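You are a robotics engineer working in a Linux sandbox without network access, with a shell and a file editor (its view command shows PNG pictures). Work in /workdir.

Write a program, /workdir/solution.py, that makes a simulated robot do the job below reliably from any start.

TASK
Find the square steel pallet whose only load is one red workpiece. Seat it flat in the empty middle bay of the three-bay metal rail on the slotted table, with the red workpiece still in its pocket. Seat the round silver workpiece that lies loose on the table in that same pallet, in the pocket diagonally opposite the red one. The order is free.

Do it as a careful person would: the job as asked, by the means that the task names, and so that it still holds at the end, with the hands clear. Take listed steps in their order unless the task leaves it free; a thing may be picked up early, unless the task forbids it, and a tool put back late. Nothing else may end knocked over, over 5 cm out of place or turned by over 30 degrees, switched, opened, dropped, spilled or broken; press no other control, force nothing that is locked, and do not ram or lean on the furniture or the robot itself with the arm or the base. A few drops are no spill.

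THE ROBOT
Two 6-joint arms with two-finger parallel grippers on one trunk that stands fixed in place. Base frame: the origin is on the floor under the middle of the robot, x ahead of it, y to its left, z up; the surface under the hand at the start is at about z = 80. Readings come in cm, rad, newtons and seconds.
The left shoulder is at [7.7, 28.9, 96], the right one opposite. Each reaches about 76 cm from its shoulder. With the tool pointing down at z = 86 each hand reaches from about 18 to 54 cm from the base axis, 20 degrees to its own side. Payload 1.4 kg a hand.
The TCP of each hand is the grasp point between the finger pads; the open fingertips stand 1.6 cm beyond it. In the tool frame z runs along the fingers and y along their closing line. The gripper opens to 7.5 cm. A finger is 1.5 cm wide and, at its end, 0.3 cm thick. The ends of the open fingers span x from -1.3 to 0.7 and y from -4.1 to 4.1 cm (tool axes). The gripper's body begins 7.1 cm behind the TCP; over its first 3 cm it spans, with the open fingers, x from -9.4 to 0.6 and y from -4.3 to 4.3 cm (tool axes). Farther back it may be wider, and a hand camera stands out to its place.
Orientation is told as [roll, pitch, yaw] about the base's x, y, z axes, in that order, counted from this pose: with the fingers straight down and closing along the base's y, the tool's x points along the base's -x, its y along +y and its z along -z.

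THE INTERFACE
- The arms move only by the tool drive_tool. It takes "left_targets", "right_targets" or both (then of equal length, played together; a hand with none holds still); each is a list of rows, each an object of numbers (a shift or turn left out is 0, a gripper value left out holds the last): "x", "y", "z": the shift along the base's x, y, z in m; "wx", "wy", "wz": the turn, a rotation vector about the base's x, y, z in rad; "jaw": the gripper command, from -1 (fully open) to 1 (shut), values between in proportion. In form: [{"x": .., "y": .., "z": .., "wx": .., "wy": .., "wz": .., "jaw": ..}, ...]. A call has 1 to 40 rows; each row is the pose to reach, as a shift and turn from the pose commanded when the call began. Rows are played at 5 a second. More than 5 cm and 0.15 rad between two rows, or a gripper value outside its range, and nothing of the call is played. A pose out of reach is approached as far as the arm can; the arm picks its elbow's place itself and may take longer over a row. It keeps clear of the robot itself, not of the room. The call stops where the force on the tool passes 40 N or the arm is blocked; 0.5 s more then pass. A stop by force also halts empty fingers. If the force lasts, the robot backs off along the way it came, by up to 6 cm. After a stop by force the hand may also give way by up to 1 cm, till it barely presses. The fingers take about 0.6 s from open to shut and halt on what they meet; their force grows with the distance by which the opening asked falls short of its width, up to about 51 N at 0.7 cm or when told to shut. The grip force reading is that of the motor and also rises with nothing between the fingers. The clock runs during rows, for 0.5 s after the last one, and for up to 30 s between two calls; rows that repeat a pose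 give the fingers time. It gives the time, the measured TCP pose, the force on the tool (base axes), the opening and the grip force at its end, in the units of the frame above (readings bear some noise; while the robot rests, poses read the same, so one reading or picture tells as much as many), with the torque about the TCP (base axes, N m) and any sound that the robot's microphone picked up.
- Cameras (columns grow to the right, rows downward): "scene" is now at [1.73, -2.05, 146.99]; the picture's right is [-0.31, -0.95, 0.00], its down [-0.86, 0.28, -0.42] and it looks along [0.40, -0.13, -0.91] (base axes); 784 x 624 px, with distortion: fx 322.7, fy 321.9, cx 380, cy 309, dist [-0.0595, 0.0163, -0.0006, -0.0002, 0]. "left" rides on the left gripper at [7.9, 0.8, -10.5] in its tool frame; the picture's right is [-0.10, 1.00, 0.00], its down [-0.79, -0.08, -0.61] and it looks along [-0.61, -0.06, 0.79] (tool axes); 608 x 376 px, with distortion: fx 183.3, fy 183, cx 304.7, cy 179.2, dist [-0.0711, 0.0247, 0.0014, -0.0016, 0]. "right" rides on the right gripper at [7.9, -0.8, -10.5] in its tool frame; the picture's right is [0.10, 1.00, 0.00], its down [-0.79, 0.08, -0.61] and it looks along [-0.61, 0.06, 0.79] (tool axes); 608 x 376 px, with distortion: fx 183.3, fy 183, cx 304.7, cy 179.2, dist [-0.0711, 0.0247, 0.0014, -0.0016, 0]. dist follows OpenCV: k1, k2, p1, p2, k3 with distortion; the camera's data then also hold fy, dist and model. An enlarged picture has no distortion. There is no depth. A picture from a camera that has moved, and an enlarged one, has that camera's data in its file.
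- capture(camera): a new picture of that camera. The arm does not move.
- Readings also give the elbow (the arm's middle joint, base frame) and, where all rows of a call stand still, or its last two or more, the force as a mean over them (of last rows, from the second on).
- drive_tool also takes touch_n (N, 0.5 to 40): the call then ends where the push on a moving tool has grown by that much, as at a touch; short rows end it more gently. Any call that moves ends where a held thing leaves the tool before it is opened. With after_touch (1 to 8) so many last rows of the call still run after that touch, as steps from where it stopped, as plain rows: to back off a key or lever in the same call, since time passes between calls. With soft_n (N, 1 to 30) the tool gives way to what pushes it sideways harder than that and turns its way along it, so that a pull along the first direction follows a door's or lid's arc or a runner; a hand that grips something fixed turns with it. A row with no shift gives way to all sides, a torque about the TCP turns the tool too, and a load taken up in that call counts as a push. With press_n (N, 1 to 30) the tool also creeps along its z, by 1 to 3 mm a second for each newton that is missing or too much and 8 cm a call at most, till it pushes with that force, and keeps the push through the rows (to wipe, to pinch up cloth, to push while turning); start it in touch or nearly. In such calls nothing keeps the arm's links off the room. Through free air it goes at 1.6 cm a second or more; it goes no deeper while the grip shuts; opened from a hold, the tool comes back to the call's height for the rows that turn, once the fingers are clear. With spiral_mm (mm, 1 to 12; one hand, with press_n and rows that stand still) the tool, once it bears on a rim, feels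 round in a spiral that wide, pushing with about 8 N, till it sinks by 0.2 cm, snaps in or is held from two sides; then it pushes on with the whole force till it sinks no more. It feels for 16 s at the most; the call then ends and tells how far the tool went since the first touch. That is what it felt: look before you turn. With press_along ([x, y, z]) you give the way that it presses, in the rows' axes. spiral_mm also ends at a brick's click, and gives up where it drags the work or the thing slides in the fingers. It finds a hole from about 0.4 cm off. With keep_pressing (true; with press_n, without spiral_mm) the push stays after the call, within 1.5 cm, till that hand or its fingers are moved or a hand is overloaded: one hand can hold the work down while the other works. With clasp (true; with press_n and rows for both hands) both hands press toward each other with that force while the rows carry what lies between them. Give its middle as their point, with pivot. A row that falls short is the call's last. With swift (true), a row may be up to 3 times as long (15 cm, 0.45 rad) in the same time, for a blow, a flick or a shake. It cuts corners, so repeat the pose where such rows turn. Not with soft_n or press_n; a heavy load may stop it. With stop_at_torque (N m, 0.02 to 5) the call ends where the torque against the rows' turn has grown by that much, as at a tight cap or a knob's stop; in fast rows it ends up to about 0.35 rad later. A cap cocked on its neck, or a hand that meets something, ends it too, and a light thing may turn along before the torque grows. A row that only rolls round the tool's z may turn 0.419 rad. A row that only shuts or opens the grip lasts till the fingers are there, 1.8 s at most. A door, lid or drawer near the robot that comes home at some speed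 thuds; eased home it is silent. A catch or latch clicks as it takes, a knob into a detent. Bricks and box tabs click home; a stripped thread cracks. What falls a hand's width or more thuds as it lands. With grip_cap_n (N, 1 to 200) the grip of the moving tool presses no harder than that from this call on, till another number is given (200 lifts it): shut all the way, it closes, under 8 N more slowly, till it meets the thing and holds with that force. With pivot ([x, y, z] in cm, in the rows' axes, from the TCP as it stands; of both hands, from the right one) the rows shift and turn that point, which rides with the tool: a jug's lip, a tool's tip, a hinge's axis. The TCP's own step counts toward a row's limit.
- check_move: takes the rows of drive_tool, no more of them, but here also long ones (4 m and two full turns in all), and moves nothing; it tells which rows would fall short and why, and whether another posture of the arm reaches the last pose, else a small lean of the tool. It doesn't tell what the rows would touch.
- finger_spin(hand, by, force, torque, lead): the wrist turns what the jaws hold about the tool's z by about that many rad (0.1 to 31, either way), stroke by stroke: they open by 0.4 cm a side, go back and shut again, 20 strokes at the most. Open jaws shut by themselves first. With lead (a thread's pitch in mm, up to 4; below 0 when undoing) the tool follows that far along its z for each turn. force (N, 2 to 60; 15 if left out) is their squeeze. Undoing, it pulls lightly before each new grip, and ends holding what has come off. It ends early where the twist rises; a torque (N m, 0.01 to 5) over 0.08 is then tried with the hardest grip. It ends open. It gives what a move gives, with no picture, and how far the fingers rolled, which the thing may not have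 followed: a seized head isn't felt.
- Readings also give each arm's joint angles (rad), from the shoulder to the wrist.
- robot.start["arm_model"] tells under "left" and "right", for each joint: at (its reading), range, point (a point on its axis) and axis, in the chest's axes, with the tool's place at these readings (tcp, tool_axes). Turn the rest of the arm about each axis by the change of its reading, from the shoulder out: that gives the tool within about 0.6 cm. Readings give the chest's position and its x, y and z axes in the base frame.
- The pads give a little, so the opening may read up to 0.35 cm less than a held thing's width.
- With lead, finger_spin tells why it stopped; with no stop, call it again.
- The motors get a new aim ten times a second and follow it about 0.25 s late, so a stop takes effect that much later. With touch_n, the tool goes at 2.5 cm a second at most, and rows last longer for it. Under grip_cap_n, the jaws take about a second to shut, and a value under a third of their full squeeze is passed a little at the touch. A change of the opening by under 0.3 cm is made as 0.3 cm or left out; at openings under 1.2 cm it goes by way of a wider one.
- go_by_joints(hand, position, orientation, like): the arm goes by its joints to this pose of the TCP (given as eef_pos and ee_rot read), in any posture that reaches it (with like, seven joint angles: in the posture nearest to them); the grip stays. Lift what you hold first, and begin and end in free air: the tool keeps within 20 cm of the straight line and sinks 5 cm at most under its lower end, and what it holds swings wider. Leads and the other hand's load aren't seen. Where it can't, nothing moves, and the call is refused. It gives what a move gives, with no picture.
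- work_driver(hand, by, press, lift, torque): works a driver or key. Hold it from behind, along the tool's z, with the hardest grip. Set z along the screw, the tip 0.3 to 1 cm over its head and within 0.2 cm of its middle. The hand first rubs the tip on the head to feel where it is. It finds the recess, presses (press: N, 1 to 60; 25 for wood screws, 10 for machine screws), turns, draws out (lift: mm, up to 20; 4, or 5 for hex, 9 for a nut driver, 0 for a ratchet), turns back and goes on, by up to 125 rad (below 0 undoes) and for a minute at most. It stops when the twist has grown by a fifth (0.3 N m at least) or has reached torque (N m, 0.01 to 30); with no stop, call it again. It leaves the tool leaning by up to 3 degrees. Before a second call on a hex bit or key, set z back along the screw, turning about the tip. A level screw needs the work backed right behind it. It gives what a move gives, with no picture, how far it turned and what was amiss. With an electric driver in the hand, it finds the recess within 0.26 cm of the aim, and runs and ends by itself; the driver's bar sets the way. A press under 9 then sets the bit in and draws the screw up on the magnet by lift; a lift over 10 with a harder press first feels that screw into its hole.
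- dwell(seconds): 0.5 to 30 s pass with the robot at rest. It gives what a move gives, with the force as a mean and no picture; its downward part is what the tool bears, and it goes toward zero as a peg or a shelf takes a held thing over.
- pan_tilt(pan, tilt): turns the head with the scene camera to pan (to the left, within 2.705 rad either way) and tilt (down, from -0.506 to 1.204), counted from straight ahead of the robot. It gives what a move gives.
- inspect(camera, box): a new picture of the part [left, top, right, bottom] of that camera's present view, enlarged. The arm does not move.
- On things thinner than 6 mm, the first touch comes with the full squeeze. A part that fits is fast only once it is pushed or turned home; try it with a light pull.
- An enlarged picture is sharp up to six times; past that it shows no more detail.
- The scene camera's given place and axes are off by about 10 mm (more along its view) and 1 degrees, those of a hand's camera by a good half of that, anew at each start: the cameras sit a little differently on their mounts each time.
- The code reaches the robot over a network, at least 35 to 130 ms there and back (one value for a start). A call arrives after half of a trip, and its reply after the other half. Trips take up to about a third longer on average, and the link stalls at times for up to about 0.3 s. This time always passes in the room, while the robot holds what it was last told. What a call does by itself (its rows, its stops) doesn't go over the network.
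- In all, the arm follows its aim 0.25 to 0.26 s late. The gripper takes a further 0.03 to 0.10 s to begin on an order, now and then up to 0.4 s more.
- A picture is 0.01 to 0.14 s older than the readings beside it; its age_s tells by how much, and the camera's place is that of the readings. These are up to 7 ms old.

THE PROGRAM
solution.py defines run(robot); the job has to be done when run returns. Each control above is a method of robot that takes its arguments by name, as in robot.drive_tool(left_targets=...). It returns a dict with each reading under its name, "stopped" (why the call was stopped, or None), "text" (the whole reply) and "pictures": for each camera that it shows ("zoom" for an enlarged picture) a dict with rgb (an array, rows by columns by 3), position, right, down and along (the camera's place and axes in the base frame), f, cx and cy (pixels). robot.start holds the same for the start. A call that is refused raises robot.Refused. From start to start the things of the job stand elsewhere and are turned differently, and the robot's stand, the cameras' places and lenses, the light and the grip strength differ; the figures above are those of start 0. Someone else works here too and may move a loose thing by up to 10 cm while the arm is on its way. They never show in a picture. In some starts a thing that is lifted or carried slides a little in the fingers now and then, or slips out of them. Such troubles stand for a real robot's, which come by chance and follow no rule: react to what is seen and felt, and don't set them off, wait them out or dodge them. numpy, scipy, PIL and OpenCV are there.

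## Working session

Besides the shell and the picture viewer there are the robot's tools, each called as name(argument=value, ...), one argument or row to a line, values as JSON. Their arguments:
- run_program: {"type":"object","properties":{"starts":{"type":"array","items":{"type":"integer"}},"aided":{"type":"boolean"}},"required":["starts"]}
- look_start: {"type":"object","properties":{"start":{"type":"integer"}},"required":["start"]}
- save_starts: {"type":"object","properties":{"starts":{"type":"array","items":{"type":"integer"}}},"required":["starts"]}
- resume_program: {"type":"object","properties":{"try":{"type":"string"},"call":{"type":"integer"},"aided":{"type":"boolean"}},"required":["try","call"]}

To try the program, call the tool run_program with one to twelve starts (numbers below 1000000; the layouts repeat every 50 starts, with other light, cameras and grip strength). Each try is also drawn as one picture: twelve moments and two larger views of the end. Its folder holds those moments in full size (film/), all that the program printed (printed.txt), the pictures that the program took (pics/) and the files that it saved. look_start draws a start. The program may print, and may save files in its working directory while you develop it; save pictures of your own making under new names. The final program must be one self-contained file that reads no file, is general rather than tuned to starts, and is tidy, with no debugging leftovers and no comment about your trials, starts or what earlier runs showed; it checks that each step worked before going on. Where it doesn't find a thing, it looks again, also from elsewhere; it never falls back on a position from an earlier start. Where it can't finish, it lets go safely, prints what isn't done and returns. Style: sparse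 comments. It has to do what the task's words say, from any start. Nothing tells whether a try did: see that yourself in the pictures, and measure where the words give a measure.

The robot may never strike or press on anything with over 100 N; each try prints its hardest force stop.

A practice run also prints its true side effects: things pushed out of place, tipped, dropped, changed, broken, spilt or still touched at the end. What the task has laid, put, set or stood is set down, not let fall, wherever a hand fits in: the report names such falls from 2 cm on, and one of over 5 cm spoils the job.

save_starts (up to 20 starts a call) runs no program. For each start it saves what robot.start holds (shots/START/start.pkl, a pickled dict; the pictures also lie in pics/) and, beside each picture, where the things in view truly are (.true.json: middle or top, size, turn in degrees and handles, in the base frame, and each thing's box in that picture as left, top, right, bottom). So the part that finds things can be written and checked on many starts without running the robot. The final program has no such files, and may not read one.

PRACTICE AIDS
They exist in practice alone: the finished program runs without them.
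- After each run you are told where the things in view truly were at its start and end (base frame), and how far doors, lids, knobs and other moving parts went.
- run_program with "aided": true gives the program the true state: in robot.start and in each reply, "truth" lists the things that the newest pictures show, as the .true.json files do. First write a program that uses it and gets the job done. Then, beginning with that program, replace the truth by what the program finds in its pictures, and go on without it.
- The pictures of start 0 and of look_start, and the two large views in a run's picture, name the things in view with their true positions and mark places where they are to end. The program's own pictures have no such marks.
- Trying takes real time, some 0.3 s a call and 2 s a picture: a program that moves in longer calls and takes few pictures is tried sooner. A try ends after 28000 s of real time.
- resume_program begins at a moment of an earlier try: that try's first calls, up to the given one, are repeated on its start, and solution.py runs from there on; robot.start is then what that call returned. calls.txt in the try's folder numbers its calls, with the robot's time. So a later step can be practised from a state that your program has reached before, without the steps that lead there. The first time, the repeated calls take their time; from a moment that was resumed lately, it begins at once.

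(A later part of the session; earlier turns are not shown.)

```bash
cd /workdir/runs; for s in 0 9 20; do echo == $s; sed -n '/^plan/,$p' 012_start$s/log.txt | grep -v '^  pic' | sed 's/  */ /g; s/\[ /[/g' | cut -c1-190; done
```

```text
== 0
plan left 1 36.0
left t 12.2 to [51.57 -5.55 90.23] err [-0.1 -0.08 0.02 0.21 0.25 -0.34] sag [-0.07 -0.07 0.43 -0.31 -0.09 -0.06] q3 0.96 F [-6.0, 5.3, -1.3] w 5.79
first 0.6 [-0.33 -1.18 0.6 -2.98 0.61 -1.92]
locate 0.6 [-0.02 0.01 0.01 0.1 0.18 0.02] pallet 0.6 [0.01 -12.42 0.28 -0.24 -0.22 -0.05] corner in pallet [-3.56 -2.98 7.83] tilt 33.98
left t 14.7 to [53.73 -7.7 86.2 ] err [-0.17 -0.14 -0.12 0.04 -0.24 -0.04] sag [-0.22 0.16 -0.2 0.16 -0.24 -0.1 ] q3 0.79 F [-6.7, 5.8, -0.3] w 5.79
locate 0.56 [0.14 0.02 0.09 -0.22 -0.27 -0.06] pallet 0.61 [0.01 -12.42 0.25 -0.16 -0.04 -0.06] corner in pallet [-0.66 -1.12 4.04] tilt 35.65
left t 16.5 to [54.43 -8.42 84.18] err [-0.21 -0.1 0.01 0.15 0.05 -0.04] sag [-0.34 0.3 -0.42 0.18 -0.34 -0.16] q3 0.71 F [-7.0, 4.9, 0.0] w 5.79
locate 0.54 [0.04 -0.04 0.01 -0.34 -0.24 0.01] pallet 0.57 [0.02 -12.41 0.25 -0.02 0.1 -0.08] corner in pallet [-0.05 -0.38 2.23] tilt 35.51
left t 18.6 to [54.44 -8.41 81.77] err [0.06 -0.27 0.36 -0.14 -0.17 -0.09] sag [-0.34 0.3 -0.42 0.18 -0.34 -0.16] q3 0.77 F [4.5, -3.5, 2.0] w 5.79
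locate 0.52 [0.02 0.16 -0.07 0.11 0.35 0.18] pallet 0.55 [0.08 -12.48 0.21 -0.09 -0.2 -0.16] corner in pallet [0.24 -0.15 0.29] tilt 36.34
left grip 0 -> 3.27 49.7 at [54.68 -8.98 82.31] F [5.0, -4.5, 3.2]
locate 0.5 [0.02 0.02 0.04 0.03 -0.03 0.01] pallet 0.57 [0.31 -13.05 0.22 -0.12 -0.21 -0.2 ] corner in pallet [-0.18 -0.16 0.35] tilt 37.04
left t 22.4 to [54.67 -9. 83.37] err [-0.23 0.16 -0.94 0.46 0.66 -0.1 ] sag [-0.33 0.06 -0.89 0.46 -0.28 -0.12] q3 0.74 F [-8.2, 6.5, -2.0] w 3.27
left t 23.4 to [54.67 -9. 83.37] err [-0.65 0.48 -0.66 1.29 1.76 -0.1 ] sag [-0.32 -0.06 -0.96 -0.49 -0.23 -0.08] q3 0.73 F [-4.8, 4.2, -3.1] w 3.27
left t 24.4 to [54.67 -9. 83.37] err [-0.3 0.33 -0.27 0.81 0.97 0.02] sag [-0.29 -0.18 -0.77 -1.23 -0.24 -0.04] q3 0.72 F [1.0, -0.3, -2.0] w 3.27
left t 25.4 to [54.67 -9. 83.37] err [-0.41 0.18 -0.71 0.77 0.92 -0.15] sag [-0.34 -0.32 -1.09 -1.39 -0.25 -0. ] q3 0.74 F [6.9, -4.6, -1.6] w 3.27
locate 0.53 [-0.02 -0.12 0.2 0.17 -0.21 -0.1 ] pallet 0.57 [-0.09 -12.75 0.39 0.3 0.85 -0.05] corner in pallet [-0.2 -0.18 0.36] tilt 36.62
left t 26.8 to [54.35 -8.98 83.38] err [-0.25 0.3 -0.79 0.56 1.16 -0.08] sag [-0.25 -0.68 -1.05 -1.73 -0.06 0.03] q3 0.73 F [-3.1, 2.5, -3.3] w 3.27
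left t 27.8 to [54.35 -8.98 83.38] err [0.1 0.08 0.02 0.18 0.15 0.02] sag [-0.19 -0.97 -0.42 -2.2 -0.05 0.09] q3 0.71 F [-1.0, 1.2, -3.8] w 3.27
left t 29.2 to [54.36 -6.37 83.4 ] err [-0.15 -0.9 -0.7 -1.04 0.23 -0.33] sag [-0.47 -1.62 -0.14 -1.57 0.29 -0.31] q3 0.92 F [7.2, -8.6, -4.1] w 3.27
locate 0.52 [0.16 0.31 0.02 -0.13 -0.17 0.24] pallet 0.6 [-0.32 -11.68 0.62 -1.25 0.03 -0.5 ] corner in pallet [-0.19 -0.18 0.36] tilt 36.13
left t 31.4 to [54.39 -3.78 83.42] err [0.37 -0.19 -0.22 -1.27 0.02 0.08] sag [-0.28 -1.98 0.07 -1.04 0.84 -0.53] q3 1.06 F [11.6, -7.8, -4.0] w 3.45
locate 0.51 [-0.04 -0.06 -0.08 0.19 0.04 0.21] pallet 0.61 [0.41 -7.96 0.7 5.06 -0.28 -0.96] corner in pallet [-0.22 -0.19 0.86] tilt 40.77
left t 33.3 to [54.41 -0.95 83.9 ] err [-0.08 0.55 -0.29 0.96 0.08 0.41] sag [-0.18 -1.84 -0.34 -1.09 0.44 -0.35] q3 1.3 F [0.5, -0.1, -2.5] w 3.24
locate 0.47 [-0.14 -0.03 -0.04 0. -0.02 -0.09] pallet 0.63 [0.1 -4.59 0.93 0.76 0.29 0.58] corner in pallet [-0.22 -0.24 1.05] tilt 40.74
left t 35.2 to [54.37 1.66 84.1 ] err [-0.08 0.32 -0.38 0.84 0.8 0.39] sag [-0.11 -2.1 -0.05 -1.69 0.19 -0.33] q3 1.37 F [5.9, -3.2, -2.9] w 3.24
locate 0.5 [-0.05 -0.01 -0.04 -0.02 -0.07 -0.08] pallet 0.62 [-0.06 -2.24 1.03 0.81 0.8 0.41] corner in pallet [-0.23 -0.25 1.05] tilt 40.66
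left t 37.0 to [54.38 4.27 84.11] err [-0.3 0.47 -0.45 0.99 0.95 0.4 ] sag [-0.03 -2.17 -0.15 -2.2 -0.11 -0.26] q3 1.46 F [5.5, -2.9, -4.0] w 3.24
locate 0.49 [-0.04 0.01 0.02 0.11 -0.23 -0. ] pallet 0.6 [-0.33 0.52 0.92 0.96 1.19 0.44] corner in pallet [-0.21 -0.23 1.04] tilt 40.73
left t 38.5 to [54.4 4.26 84.11] err [-0.32 0.16 -0.4 0.71 0.75 -0.04] sag [-0.08 -2.28 -0.21 -2.56 -0.28 -0.17] q3 1.46 F [5.5, -2.2, -3.3] w 3.24
left t 39.4 to [54.4 4.26 84.11] err [-0.02 0.24 0.05 0.15 0.26 0.29] sag [0.03 -2.21 -0.21 -2.78 -0.32 -0.2 ] q3 1.46 F [4.5, -1.9, -3.9] w 3.24
locate 0.5 [0. -0.03 0.01 -0.05 0.04 0.01] pallet 0.63 [-0.01 0.25 1.43 0.07 0.13 0.33] corner in pallet [-0.23 -0.25 1.04] tilt 40.57
left t 41.5 to [54.38 4.27 82.71] err [-0.04 0.22 0.17 0.14 -0.15 0.35] sag [0.03 -2.21 -0.21 -2.78 -0.32 -0.2 ] q3 1.49 F [-0.5, 0.4, -0.1] w 3.24
locate 0.52 [-0.05 -0.05 -0.13 0.11 0.1 -0.03] pallet 0.58 [0. 0.29 0.29 0.08 -0.2 0.29] corner in pallet [-0.21 -0.23 1.05] tilt 40.64
left t 43.0 to [54.39 4.54 83. ] err [0.02 0.17 -0.15 -0.15 0.28 -0.04] sag [-0.34 0.3 -0.42 0.18 -0.34 -0.16] q3 1.49 F [-2.1, -0.3, 1.7] w 3.24
left grip 5.4 -> 5.46 0.1 at [54.49 4.67 82.91] F [-0.9, 0.8, 1.0]
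left t 46.8 to [52.35 6.77 88.91] err [0.35 -0.01 -0.07 -0.38 -0.29 0.24] sag [-0.23 0.07 -0.26 0.5 -0.24 -0.26] q3 1.54 F [4.3, -3.2, -0.4] w 5.46
locate 0.52 [-0.06 0.02 -0. -0.07 0.03 -0.08] pallet 0.59 [-0.04 0.31 0.26 -0.24 -0.11 0.17] corner in pallet [-2.32 -1.83 6.94] tilt 41.1
left t 49.1 to [47.35 11.67 96.91] err [0.17 0.13 0.08 -0.23 -0.1 0.09] sag [-0.07 0.01 -0.14 0.51 -0.09 -0.22] q3 1.66 F [2.6, -1.2, 1.1] w 5.46
== 9
plan left 1 34.0
left t 12.1 to [50.54 -4.91 90.25] err [-0.09 0.14 0.13 -0.16 -0.08 -0.07] sag [0.29 -0.02 -0.45 0.17 -0.07 0.03] q3 1.02 F [-5.3, 4.4, -1.0] w 5.8
first 0.59 [1.11 -1.72 0.77 -2.02 -0.11 2.37]
locate 0.57 [-0.03 0. 0. 0.18 0.18 0.05] pallet 0.64 [-0.01 -12.37 0.32 -0.23 -0.26 -0.23] corner in pallet [-4.7 -4. 7.75] tilt 32.56
left t 14.8 to [52.7 -7.01 86.26] err [0.08 -0.18 0.24 -0.16 -0.22 -0.16] sag [0.24 -0.33 0.39 -0.22 -0.06 0.06] q3 0.57 F [-7.1, 6.5, -1.1] w 5.8
locate 0.58 [-0.05 0. -0.03 -0.02 0.19 -0.21] pallet 0.62 [0.02 -12.43 0.24 -0.2 -0.24 -0.06] corner in pallet [-0.73 -0.76 4.58] tilt 34.07
left t 16.5 to [53.43 -7.79 84.17] err [0.09 -0.11 0.19 -0.19 -0.42 0.02] sag [0.21 -0.24 0.34 -0.03 -0.14 0.06] q3 0.45 F [-5.8, 5.1, -0.3] w 5.8
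locate 0.56 [0.08 -0.06 0.04 -0.33 -0.34 0.24] pallet 0.61 [0.02 -12.42 0.23 0.05 -0.05 -0.04] corner in pallet [-0.08 -0.13 2.37] tilt 33.96
left t 18.4 to [53.44 -7.77 81.76] err [-0.02 -0.08 0.28 0.07 0.08 -0. ] sag [0.21 -0.24 0.34 -0.03 -0.14 0.06] q3 0.58 F [6.1, -4.7, 0.8] w 5.8
locate 0.5 [-0.03 0.06 0.08 0.04 0.08 0.01] pallet 0.6 [0.04 -12.45 0.21 -0.08 -0.36 -0.02] corner in pallet [-0.06 -0.17 0.03] tilt 33.67
left grip 0 -> 3.28 52.4 at [53.59 -8.06 82.63] F [-6.7, 6.2, -1.0]
locate 0.52 [-0.03 0.01 -0.04 0.26 0.12 -0.09] pallet 0.61 [0.17 -12.69 0.24 -0.3 -0.3 0.98] corner in pallet [-0.11 -0.1 0.72] tilt 34.81
left t 22.0 to [53.63 -8.07 83.77] err [-0.45 0.21 -0.88 0.83 1.15 -0. ] sag [0.16 -0.4 -0.1 -0.17 -0.14 -0. ] q3 0.51 F [-11.2, 8.9, -2.3] w 3.28
left t 23.0 to [53.63 -8.07 83.77] err [-0.24 0.29 0.02 0.69 0.88 0.07] sag [0.2 -0.85 1.06 -1.37 -0.14 0. ] q3 0.45 F [-6.2, 5.1, -3.0] w 3.28
left t 24.0 to [53.63 -8.07 83.77] err [-0.23 0.28 -0.96 0.8 1.01 0.07] sag [0.24 -1.24 0.95 -1.54 -0.13 0. ] q3 0.49 F [7.9, -6.8, -2.4] w 3.28
left t 24.9 to [53.63 -8.07 83.77] err [-0.32 0.36 -0.9 0.94 1.19 0.07] sag [0.28 -1.56 0.82 -1.88 -0.13 0.01] q3 0.49 F [0.1, -1.0, -3.5] w 3.28
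locate 0.52 [0.17 0.04 0.15 -0.2 -0.23 0.04] pallet 0.65 [-0.34 -12.36 0.26 -0.14 -0.14 -0.34] corner in pallet [-0.13 -0.13 0.74] tilt 32.8
left t 26.2 to [53.48 -8.09 83.8 ] err [-0.36 0.08 -0.53 0.15 0.04 0.05] sag [0.18 -0.64 -0.38 -0.75 -0.24 -0.07] q3 0.32 F [-1.0, 2.9, -1.1] w 3.28
left t 27.2 to [53.48 -8.09 83.8 ] err [-0.18 0.28 -0.58 0.12 0.05 0.05] sag [0.22 0.29 -1.58 0.44 -0.25 -0.02] q3 0.32 F [-3.4, 2.1, -0.2] w 3.28
left t 28.2 to [53.48 -8.09 83.8 ] err [-0.6 0.22 -1.28 0.79 0.9 -0.23] sag [0.12 -0.11 -1.97 0.33 -0.27 0.02] q3 0.25 F [2.1, 0.1, -2.5] w 3.28
left t 29.7 to [53.49 -4.91 83.82] err [-0.19 -1.76 -0.79 -2.48 0.04 -0.85] sag [-0.36 -1.02 -1.48 1.53 0.6 -0.59] q3 0.7 F [8.4, -9.9, -4.5] w 3.28
locate 0.54 [0.08 0.33 -0.08 -0.19 -0.05 0.26] pallet 0.65 [-0.26 -11.75 0.65 -2.98 -0.27 -1.32] corner in pallet [-0.15 -0.15 0.75] tilt 32.06
left t 32.0 to [53.49 -1.74 83.85] err [-0.58 -4.2 1.51 -6.91 -1.21 -2.23] sag [-1.56 -0.92 -1.11 2.73 1.8 -1.79] q3 0.93 F [6.0, -12.6, -2.4] w 3.28
locate 0.55 [0.09 0.19 -0.1 0.96 -0.03 0.33] pallet 0.48 [-0.4 -11.29 2.97 -18.46 -10.87 -1.18] corner in pallet [-0.22 -0.22 1.06] tilt 17.68
left t 35.1 to [53.73 1.18 84.18] err [-0.45 1.84 -0.35 0.19 -1.78 0.63] sag [-1. 0.28 -2.31 3.93 1.34 -1.39] q3 0.38 F [-3.8, 1.9, -2.3] w 3.28
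locate 0.6 [-0.05 -0.41 -0.09 -0.43 0.26 -0.39] pallet 0.63 [-0.38 -0.89 1.07 2.19 0. 0.06] corner in pallet [-0.23 -0.22 1.12] tilt 20.21
left t 36.7 to [53.69 4.41 84.27] err [-0.44 0.85 -0.93 1.63 2.14 0.03] sag [-0.77 -0.73 -1.22 2.73 1.19 -1.11] q3 0.52 F [10.6, -6.2, -1.9] w 3.24
locate 0.59 [-0.11 0.08 0.05 -0.07 -0.19 0.07] pallet 0.56 [-0.4 0.83 0.42 0.07 0.87 -0.16] corner in pallet [-0.22 -0.22 1.13] tilt 18.03
left t 38.0 to [53.73 4.35 84.27] err [-0.32 0.9 -0.37 1.33 0.75 0.26] sag [-0.55 0.47 -2.42 3.93 0.81 -0.91] q3 0.39 F [-9.3, 5.0, -2.7] w 3.24
left t 39.0 to [53.73 4.35 84.27] err [-0.27 0.75 -0.54 1.39 0.85 0.15] sag [-0.4 1.14 -3.62 4.37 0.42 -0.7 ] q3 0.3 F [-0.1, 1.0, -0.6] w 3.24
left t 40.0 to [53.73 4.35 84.27] err [-0.25 0.7 -0.49 1.24 0.8 0.11] sag [-0.24 1.8 -4.82 4.8 0.1 -0.5 ] q3 0.3 F [0.8, 0.2, -1.3] w 3.24
locate 0.61 [0.09 -0.46 0.01 -0.09 0.17 -0.21] pallet 0.57 [-0.43 1.24 0.93 1.47 0.63 0.19] corner in pallet [-0.21 -0.19 1.11] tilt 18.13
left t 41.9 to [53.76 4.35 82.84] err [-0.39 0.87 -0.08 1.33 1.04 0.1 ] sag [-0.24 1.8 -4.82 4.8 0.1 -0.5 ] q3 0.25 F [0.9, 0.4, 0.2] w 3.28
locate 0.6 [-0.31 0.24 -0.44 0.56 1.01 0.03] pallet 0.62 [-0.08 0.67 0.34 1.19 0. 0.22] corner in pallet [-0.24 -0.23 1.12] tilt 18.41
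left t 43.4 to [53.64 4.99 83.21] err [0.31 -0.2 0.34 -0.62 -0.9 -0.03] sag [0.21 -0.24 0.34 -0.03 -0.14 0.06] q3 0.31 F [-2.5, 1.1, 0.6] w 3.28
left grip 5.4 -> 5.36 0.0 at [53.81 4.74 83.59] F [-5.4, 3.0, 1.0]
left t 47.1 to [51.7 6.87 89.59] err [0.05 -0.11 0.37 -0.52 -0.7 0.03] sag [0.19 0.39 -0.46 0.6 -0.08 0. ] q3 0.67 F [8.1, -4.1, 2.2] w 5.36
locate 0.53 [0.44 0.1 0.59 -0.6 -1.28 0.23] pallet 0.64 [-0.11 0.62 0.29 -0.38 0.07 0.04] corner in pallet [-1.78 -2.34 7.42] tilt 17.82
left t 49.3 to [46.76 11.83 97.59] err [0.05 -0.36 -0.01 0.06 0.31 0.26] sag [-0. -0.15 0.43 0.12 -0.14 -0.32] q3 0.96 F [5.2, -3.5, 1.2] w 5.36
== 20
plan right -1 42.0
right t 11.6 to [51.85 -2.94 90.18] err [-0.36 -0.01 -0.35 -0.49 0.72 0.18] sag [-0.1 0.15 -0.09 -0.2 -0.41 -0.1 ] q3 1.51 F [-5.3, -3.1, -0.7] w 5.8
first 0.51 [0.09 0.94 -0.5 -1.9 1.22 1.93]
locate 0.53 [-0.04 -0.03 0.06 -0.05 0.2 -0.05] pallet 0.5 [0.25 -11.85 0.2 0.24 0.03 0.53] corner in pallet [3.73 3.99 8.19] tilt 43.37
right t 14.2 to [54.1 -0.8 86.08] err [0.13 0.11 -0.05 0.15 -0.08 -0.1 ] sag [-0.11 -0.02 0.12 -0.15 -0.41 -0.18] q3 1.25 F [-6.2, -3.8, 0.0] w 5.8
locate 0.49 [-0.1 0.05 -0.03 -0.32 0.28 -0.13] pallet 0.52 [0.28 -11.79 0.15 0.61 -0.11 0.52] corner in pallet [0.57 0.73 4.26] tilt 42.07
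right t 16.2 to [54.85 -0.04 84.02] err [-0.18 -0.18 -0.25 -0.31 0.39 0.18] sag [-0.06 -0.01 -0.07 -0.26 -0.35 -0.05] q3 1.21 F [-5.1, -2.2, 1.1] w 5.8
right t 17.3 to [54.85 -0.04 84.02] err [-0.01 -0.08 0. -0.14 0.09 0.18] sag [-0.02 -0.01 -0.02 -0.41 -0.29 0.08] q3 1.2 F [-4.7, -3.6, 1.3] w 5.8
locate 0.49 [-0.02 0.05 -0.06 0.54 -0.18 0.07] pallet 0.5 [0.27 -11.84 0.19 0.31 -0.28 0.4 ] corner in pallet [0.01 0.1 2.24] tilt 40.92
right t 19.3 to [54.83 -0.08 81.66] err [0.03 0.13 0.14 -0.02 -0.25 -0. ] sag [-0.02 -0.01 -0.02 -0.41 -0.29 0.08] q3 1.26 F [0.6, 0.5, 1.1] w 5.8
locate 0.51 [-0.06 0.02 -0.11 -0.03 0.09 0.02] pallet 0.49 [0.02 -11.96 0.25 -0.16 -0.1 0.49] corner in pallet [-0.31 -0.19 -0. ] tilt 42.3
right grip 0 -> 3.25 58.6 at [55.01 0.14 82.4 ] F [-1.8, -0.8, 4.0]
locate 0.46 [0.03 -0.08 0.14 -0.07 -0.31 -0.11] pallet 0.51 [0.47 -11.51 0.15 0.27 -0.02 -0.01] corner in pallet [0.09 0.05 0.46] tilt 42.22
right t 23.2 to [54.99 0.22 83.36] err [-0.16 -0.08 -0.91 -0.36 0.53 -0.13] sag [-0.05 -0.42 -0.23 -0.12 -0.36 0.03] q3 1.24 F [0.0, -0.3, -3.3] w 3.25
right t 24.2 to [54.99 0.22 83.36] err [-0.38 -0.15 -0.91 -0.56 1.06 0.11] sag [-0.07 -0.77 -0.4 -0.23 -0.32 0.03] q3 1.24 F [-0.6, -0.7, -4.5] w 3.25
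right t 25.2 to [54.99 0.22 83.36] err [-0.37 -0.09 -0.69 -0.69 1. -0.05] sag [-0.15 -1.06 -0.39 -0.57 -0.42 -0.02] q3 1.23 F [9.1, 4.5, -5.1] w 3.25
right t 26.3 to [54.99 0.22 83.36] err [-0.28 -0.36 -0.82 -0.67 1.26 -0.12] sag [-0.05 -1.4 -0.4 -0.97 -0.37 -0.02] q3 1.23 F [1.1, 1.1, -3.6] w 3.25
locate 0.47 [0.23 -0.17 -0.02 0.05 0.05 -0.18] pallet 0.55 [-0.06 -11.73 0.43 -0.67 1.07 -0.01] corner in pallet [0.1 0.07 0.46] tilt 42.08
right t 27.7 to [54.51 0.22 83.37] err [-0.4 -0.22 -0.71 -0.86 1.1 0.07] sag [-0.09 -1.66 -0.44 -1.39 -0.44 0.05] q3 1.25 F [5.7, 3.4, -2.3] w 3.25
right t 28.8 to [54.51 0.22 83.37] err [-0.5 -0.13 -0.74 -0.87 1.25 0.1 ] sag [-0.18 -1.93 -0.47 -1.89 -0.51 0.06] q3 1.25 F [1.9, 0.4, -4.4] w 3.25
right t 29.8 to [54.51 0.22 83.37] err [-0.32 -0.32 -0.58 -0.47 1.09 -0.02] sag [-0.09 -2.07 -0.62 -2.2 -0.4 0.06] q3 1.25 F [3.4, 2.1, -3.3] w 3.25
right t 31.4 to [54.57 3.09 83.41] err [-0.22 -0.22 -0.13 -0.22 0.65 0.05] sag [-0.03 -1.98 -0.79 -2.48 -0.27 0.07] q3 1.13 F [-5.9, -4.0, -2.5] w 3.25
locate 0.46 [-0.18 0.34 0.01 0.06 -0.02 0.22] pallet 0.6 [-0.05 -9.17 1.13 -0.21 0.84 0.09] corner in pallet [0.11 0.11 0.48] tilt 42.15
right t 33.5 to [54.6 5.94 83.46] err [-0.18 -0.06 0.05 -0.22 0.07 -0.05] sag [-0.08 -1.75 -1.11 -2.48 -0.38 0.06] q3 0.97 F [-7.5, -4.9, -2.4] w 3.25
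locate 0.45 [-0.14 0.1 0.08 0.38 0.1 0.15] pallet 0.56 [-0.02 -5.92 1.29 -0.61 -0.19 -0.22] corner in pallet [0.13 0.11 0.48] tilt 42.06
right t 35.8 to [54.65 8.82 83.5 ] err [-0.06 -0.13 0.04 0.03 -0.09 -0.06] sag [-0.05 -1.39 -1.79 -2.12 -0.39 0.07] q3 0.77 F [-7.5, -5.6, -3.1] w 3.25
locate 0.48 [0.01 -0.07 0.09 -0.16 -0.09 -0.14] pallet 0.51 [-0.09 -2.93 1.37 0.86 -0.13 0.21] corner in pallet [0.09 0.12 0.43] tilt 41.49
right t 37.6 to [54.74 11.7 83.49] err [-0.06 0.03 0.68 0.96 -1.08 0.14] sag [-0.07 -0.19 -2.99 -1.06 -0.35 0.11] q3 0.3 F [-4.2, -3.9, -0.2] w 3.25
locate 0.47 [-0.41 -0.32 0.06 0.56 -0.16 0.11] pallet 0.55 [0.41 0.37 1.96 -0.42 -0.59 -0.26] corner in pallet [0.12 0.1 0.49] tilt 42.3
right t 39.3 to [54.71 11.7 83.54] err [0.26 -0.18 -0.49 -0.13 0.22 -0.41] sag [0.06 -0.81 -2.27 -1.28 -0.39 0.04] q3 0.52 F [-6.4, -4.5, -2.7] w 3.25
right t 40.4 to [54.71 11.7 83.54] err [0.03 -0. -0.53 -0.29 0.15 -0.11] sag [0.05 -1.29 -1.87 -1.36 -0.48 0.02] q3 0.53 F [4.6, 3.1, -3.4] w 3.25
right t 41.4 to [54.71 11.7 83.54] err [0.05 0.01 -0.4 -0.22 0.06 -0.11] sag [0.03 -1.68 -1.52 -1.41 -0.58 0.01] q3 0.53 F [5.1, 4.2, -3.7] w 3.25
locate 0.46 [0.29 0.13 0.26 -0.98 -0.48 -0.42] pallet 0.48 [-0.28 -0.12 0.73 0.7 0.63 0.63] corner in pallet [0.08 0.09 0.49] tilt 42.39
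right t 43.1 to [54.74 11.71 82.14] err [-0.18 -0. -0.04 0.02 0.17 0.08] sag [0.03 -1.68 -1.52 -1.41 -0.58 0.01] q3 0.51 F [-6.5, -6.5, -1.0] w 3.25
locate 0.52 [0.02 0.21 -0.23 0.58 0.68 0.3 ] pallet 0.45 [-0.41 -0.32 0.24 -0.54 -0.27 -0.29] corner in pallet [-0.13 -0.01 0.44] tilt 42.56
right t 44.6 to [54.52 11.52 82.33] err [-0.04 -0.03 -0.13 0.06 0.05 -0.08] sag [-0.02 -0.01 -0.02 -0.41 -0.29 0.08] q3 0.53 F [6.9, 5.3, 0.0] w 3.25
right grip 5.4 -> 5.35 0.0 at [54.46 11.52 82.21] F [1.2, 1.5, 0.1]
right t 48.5 to [52.28 9.45 88.21] err [-0.41 -0.27 -1.09 -1.07 1.12 0.03] sag [-0.07 -0.22 -0.51 -0.51 -0.34 0.08] q3 0.85 F [-3.8, -3.6, -2.4] w 5.35
locate 0.55 [0.05 -0.15 -0.07 -0.14 -0.03 0.14] pallet 0.52 [-0.24 -0.19 0.22 0.06 -0.23 -0.45] corner in pallet [2.69 2.42 5.31] tilt 40.7
right t 50.9 to [47.22 4.62 96.21] err [0.33 0.17 0.44 0.89 -0.79 0.06] sag [0.02 -0.13 -0.46 -0.05 -0.19 0.11] q3 1.2 F [4.6, 3.9, 0.4] w 5.35
```

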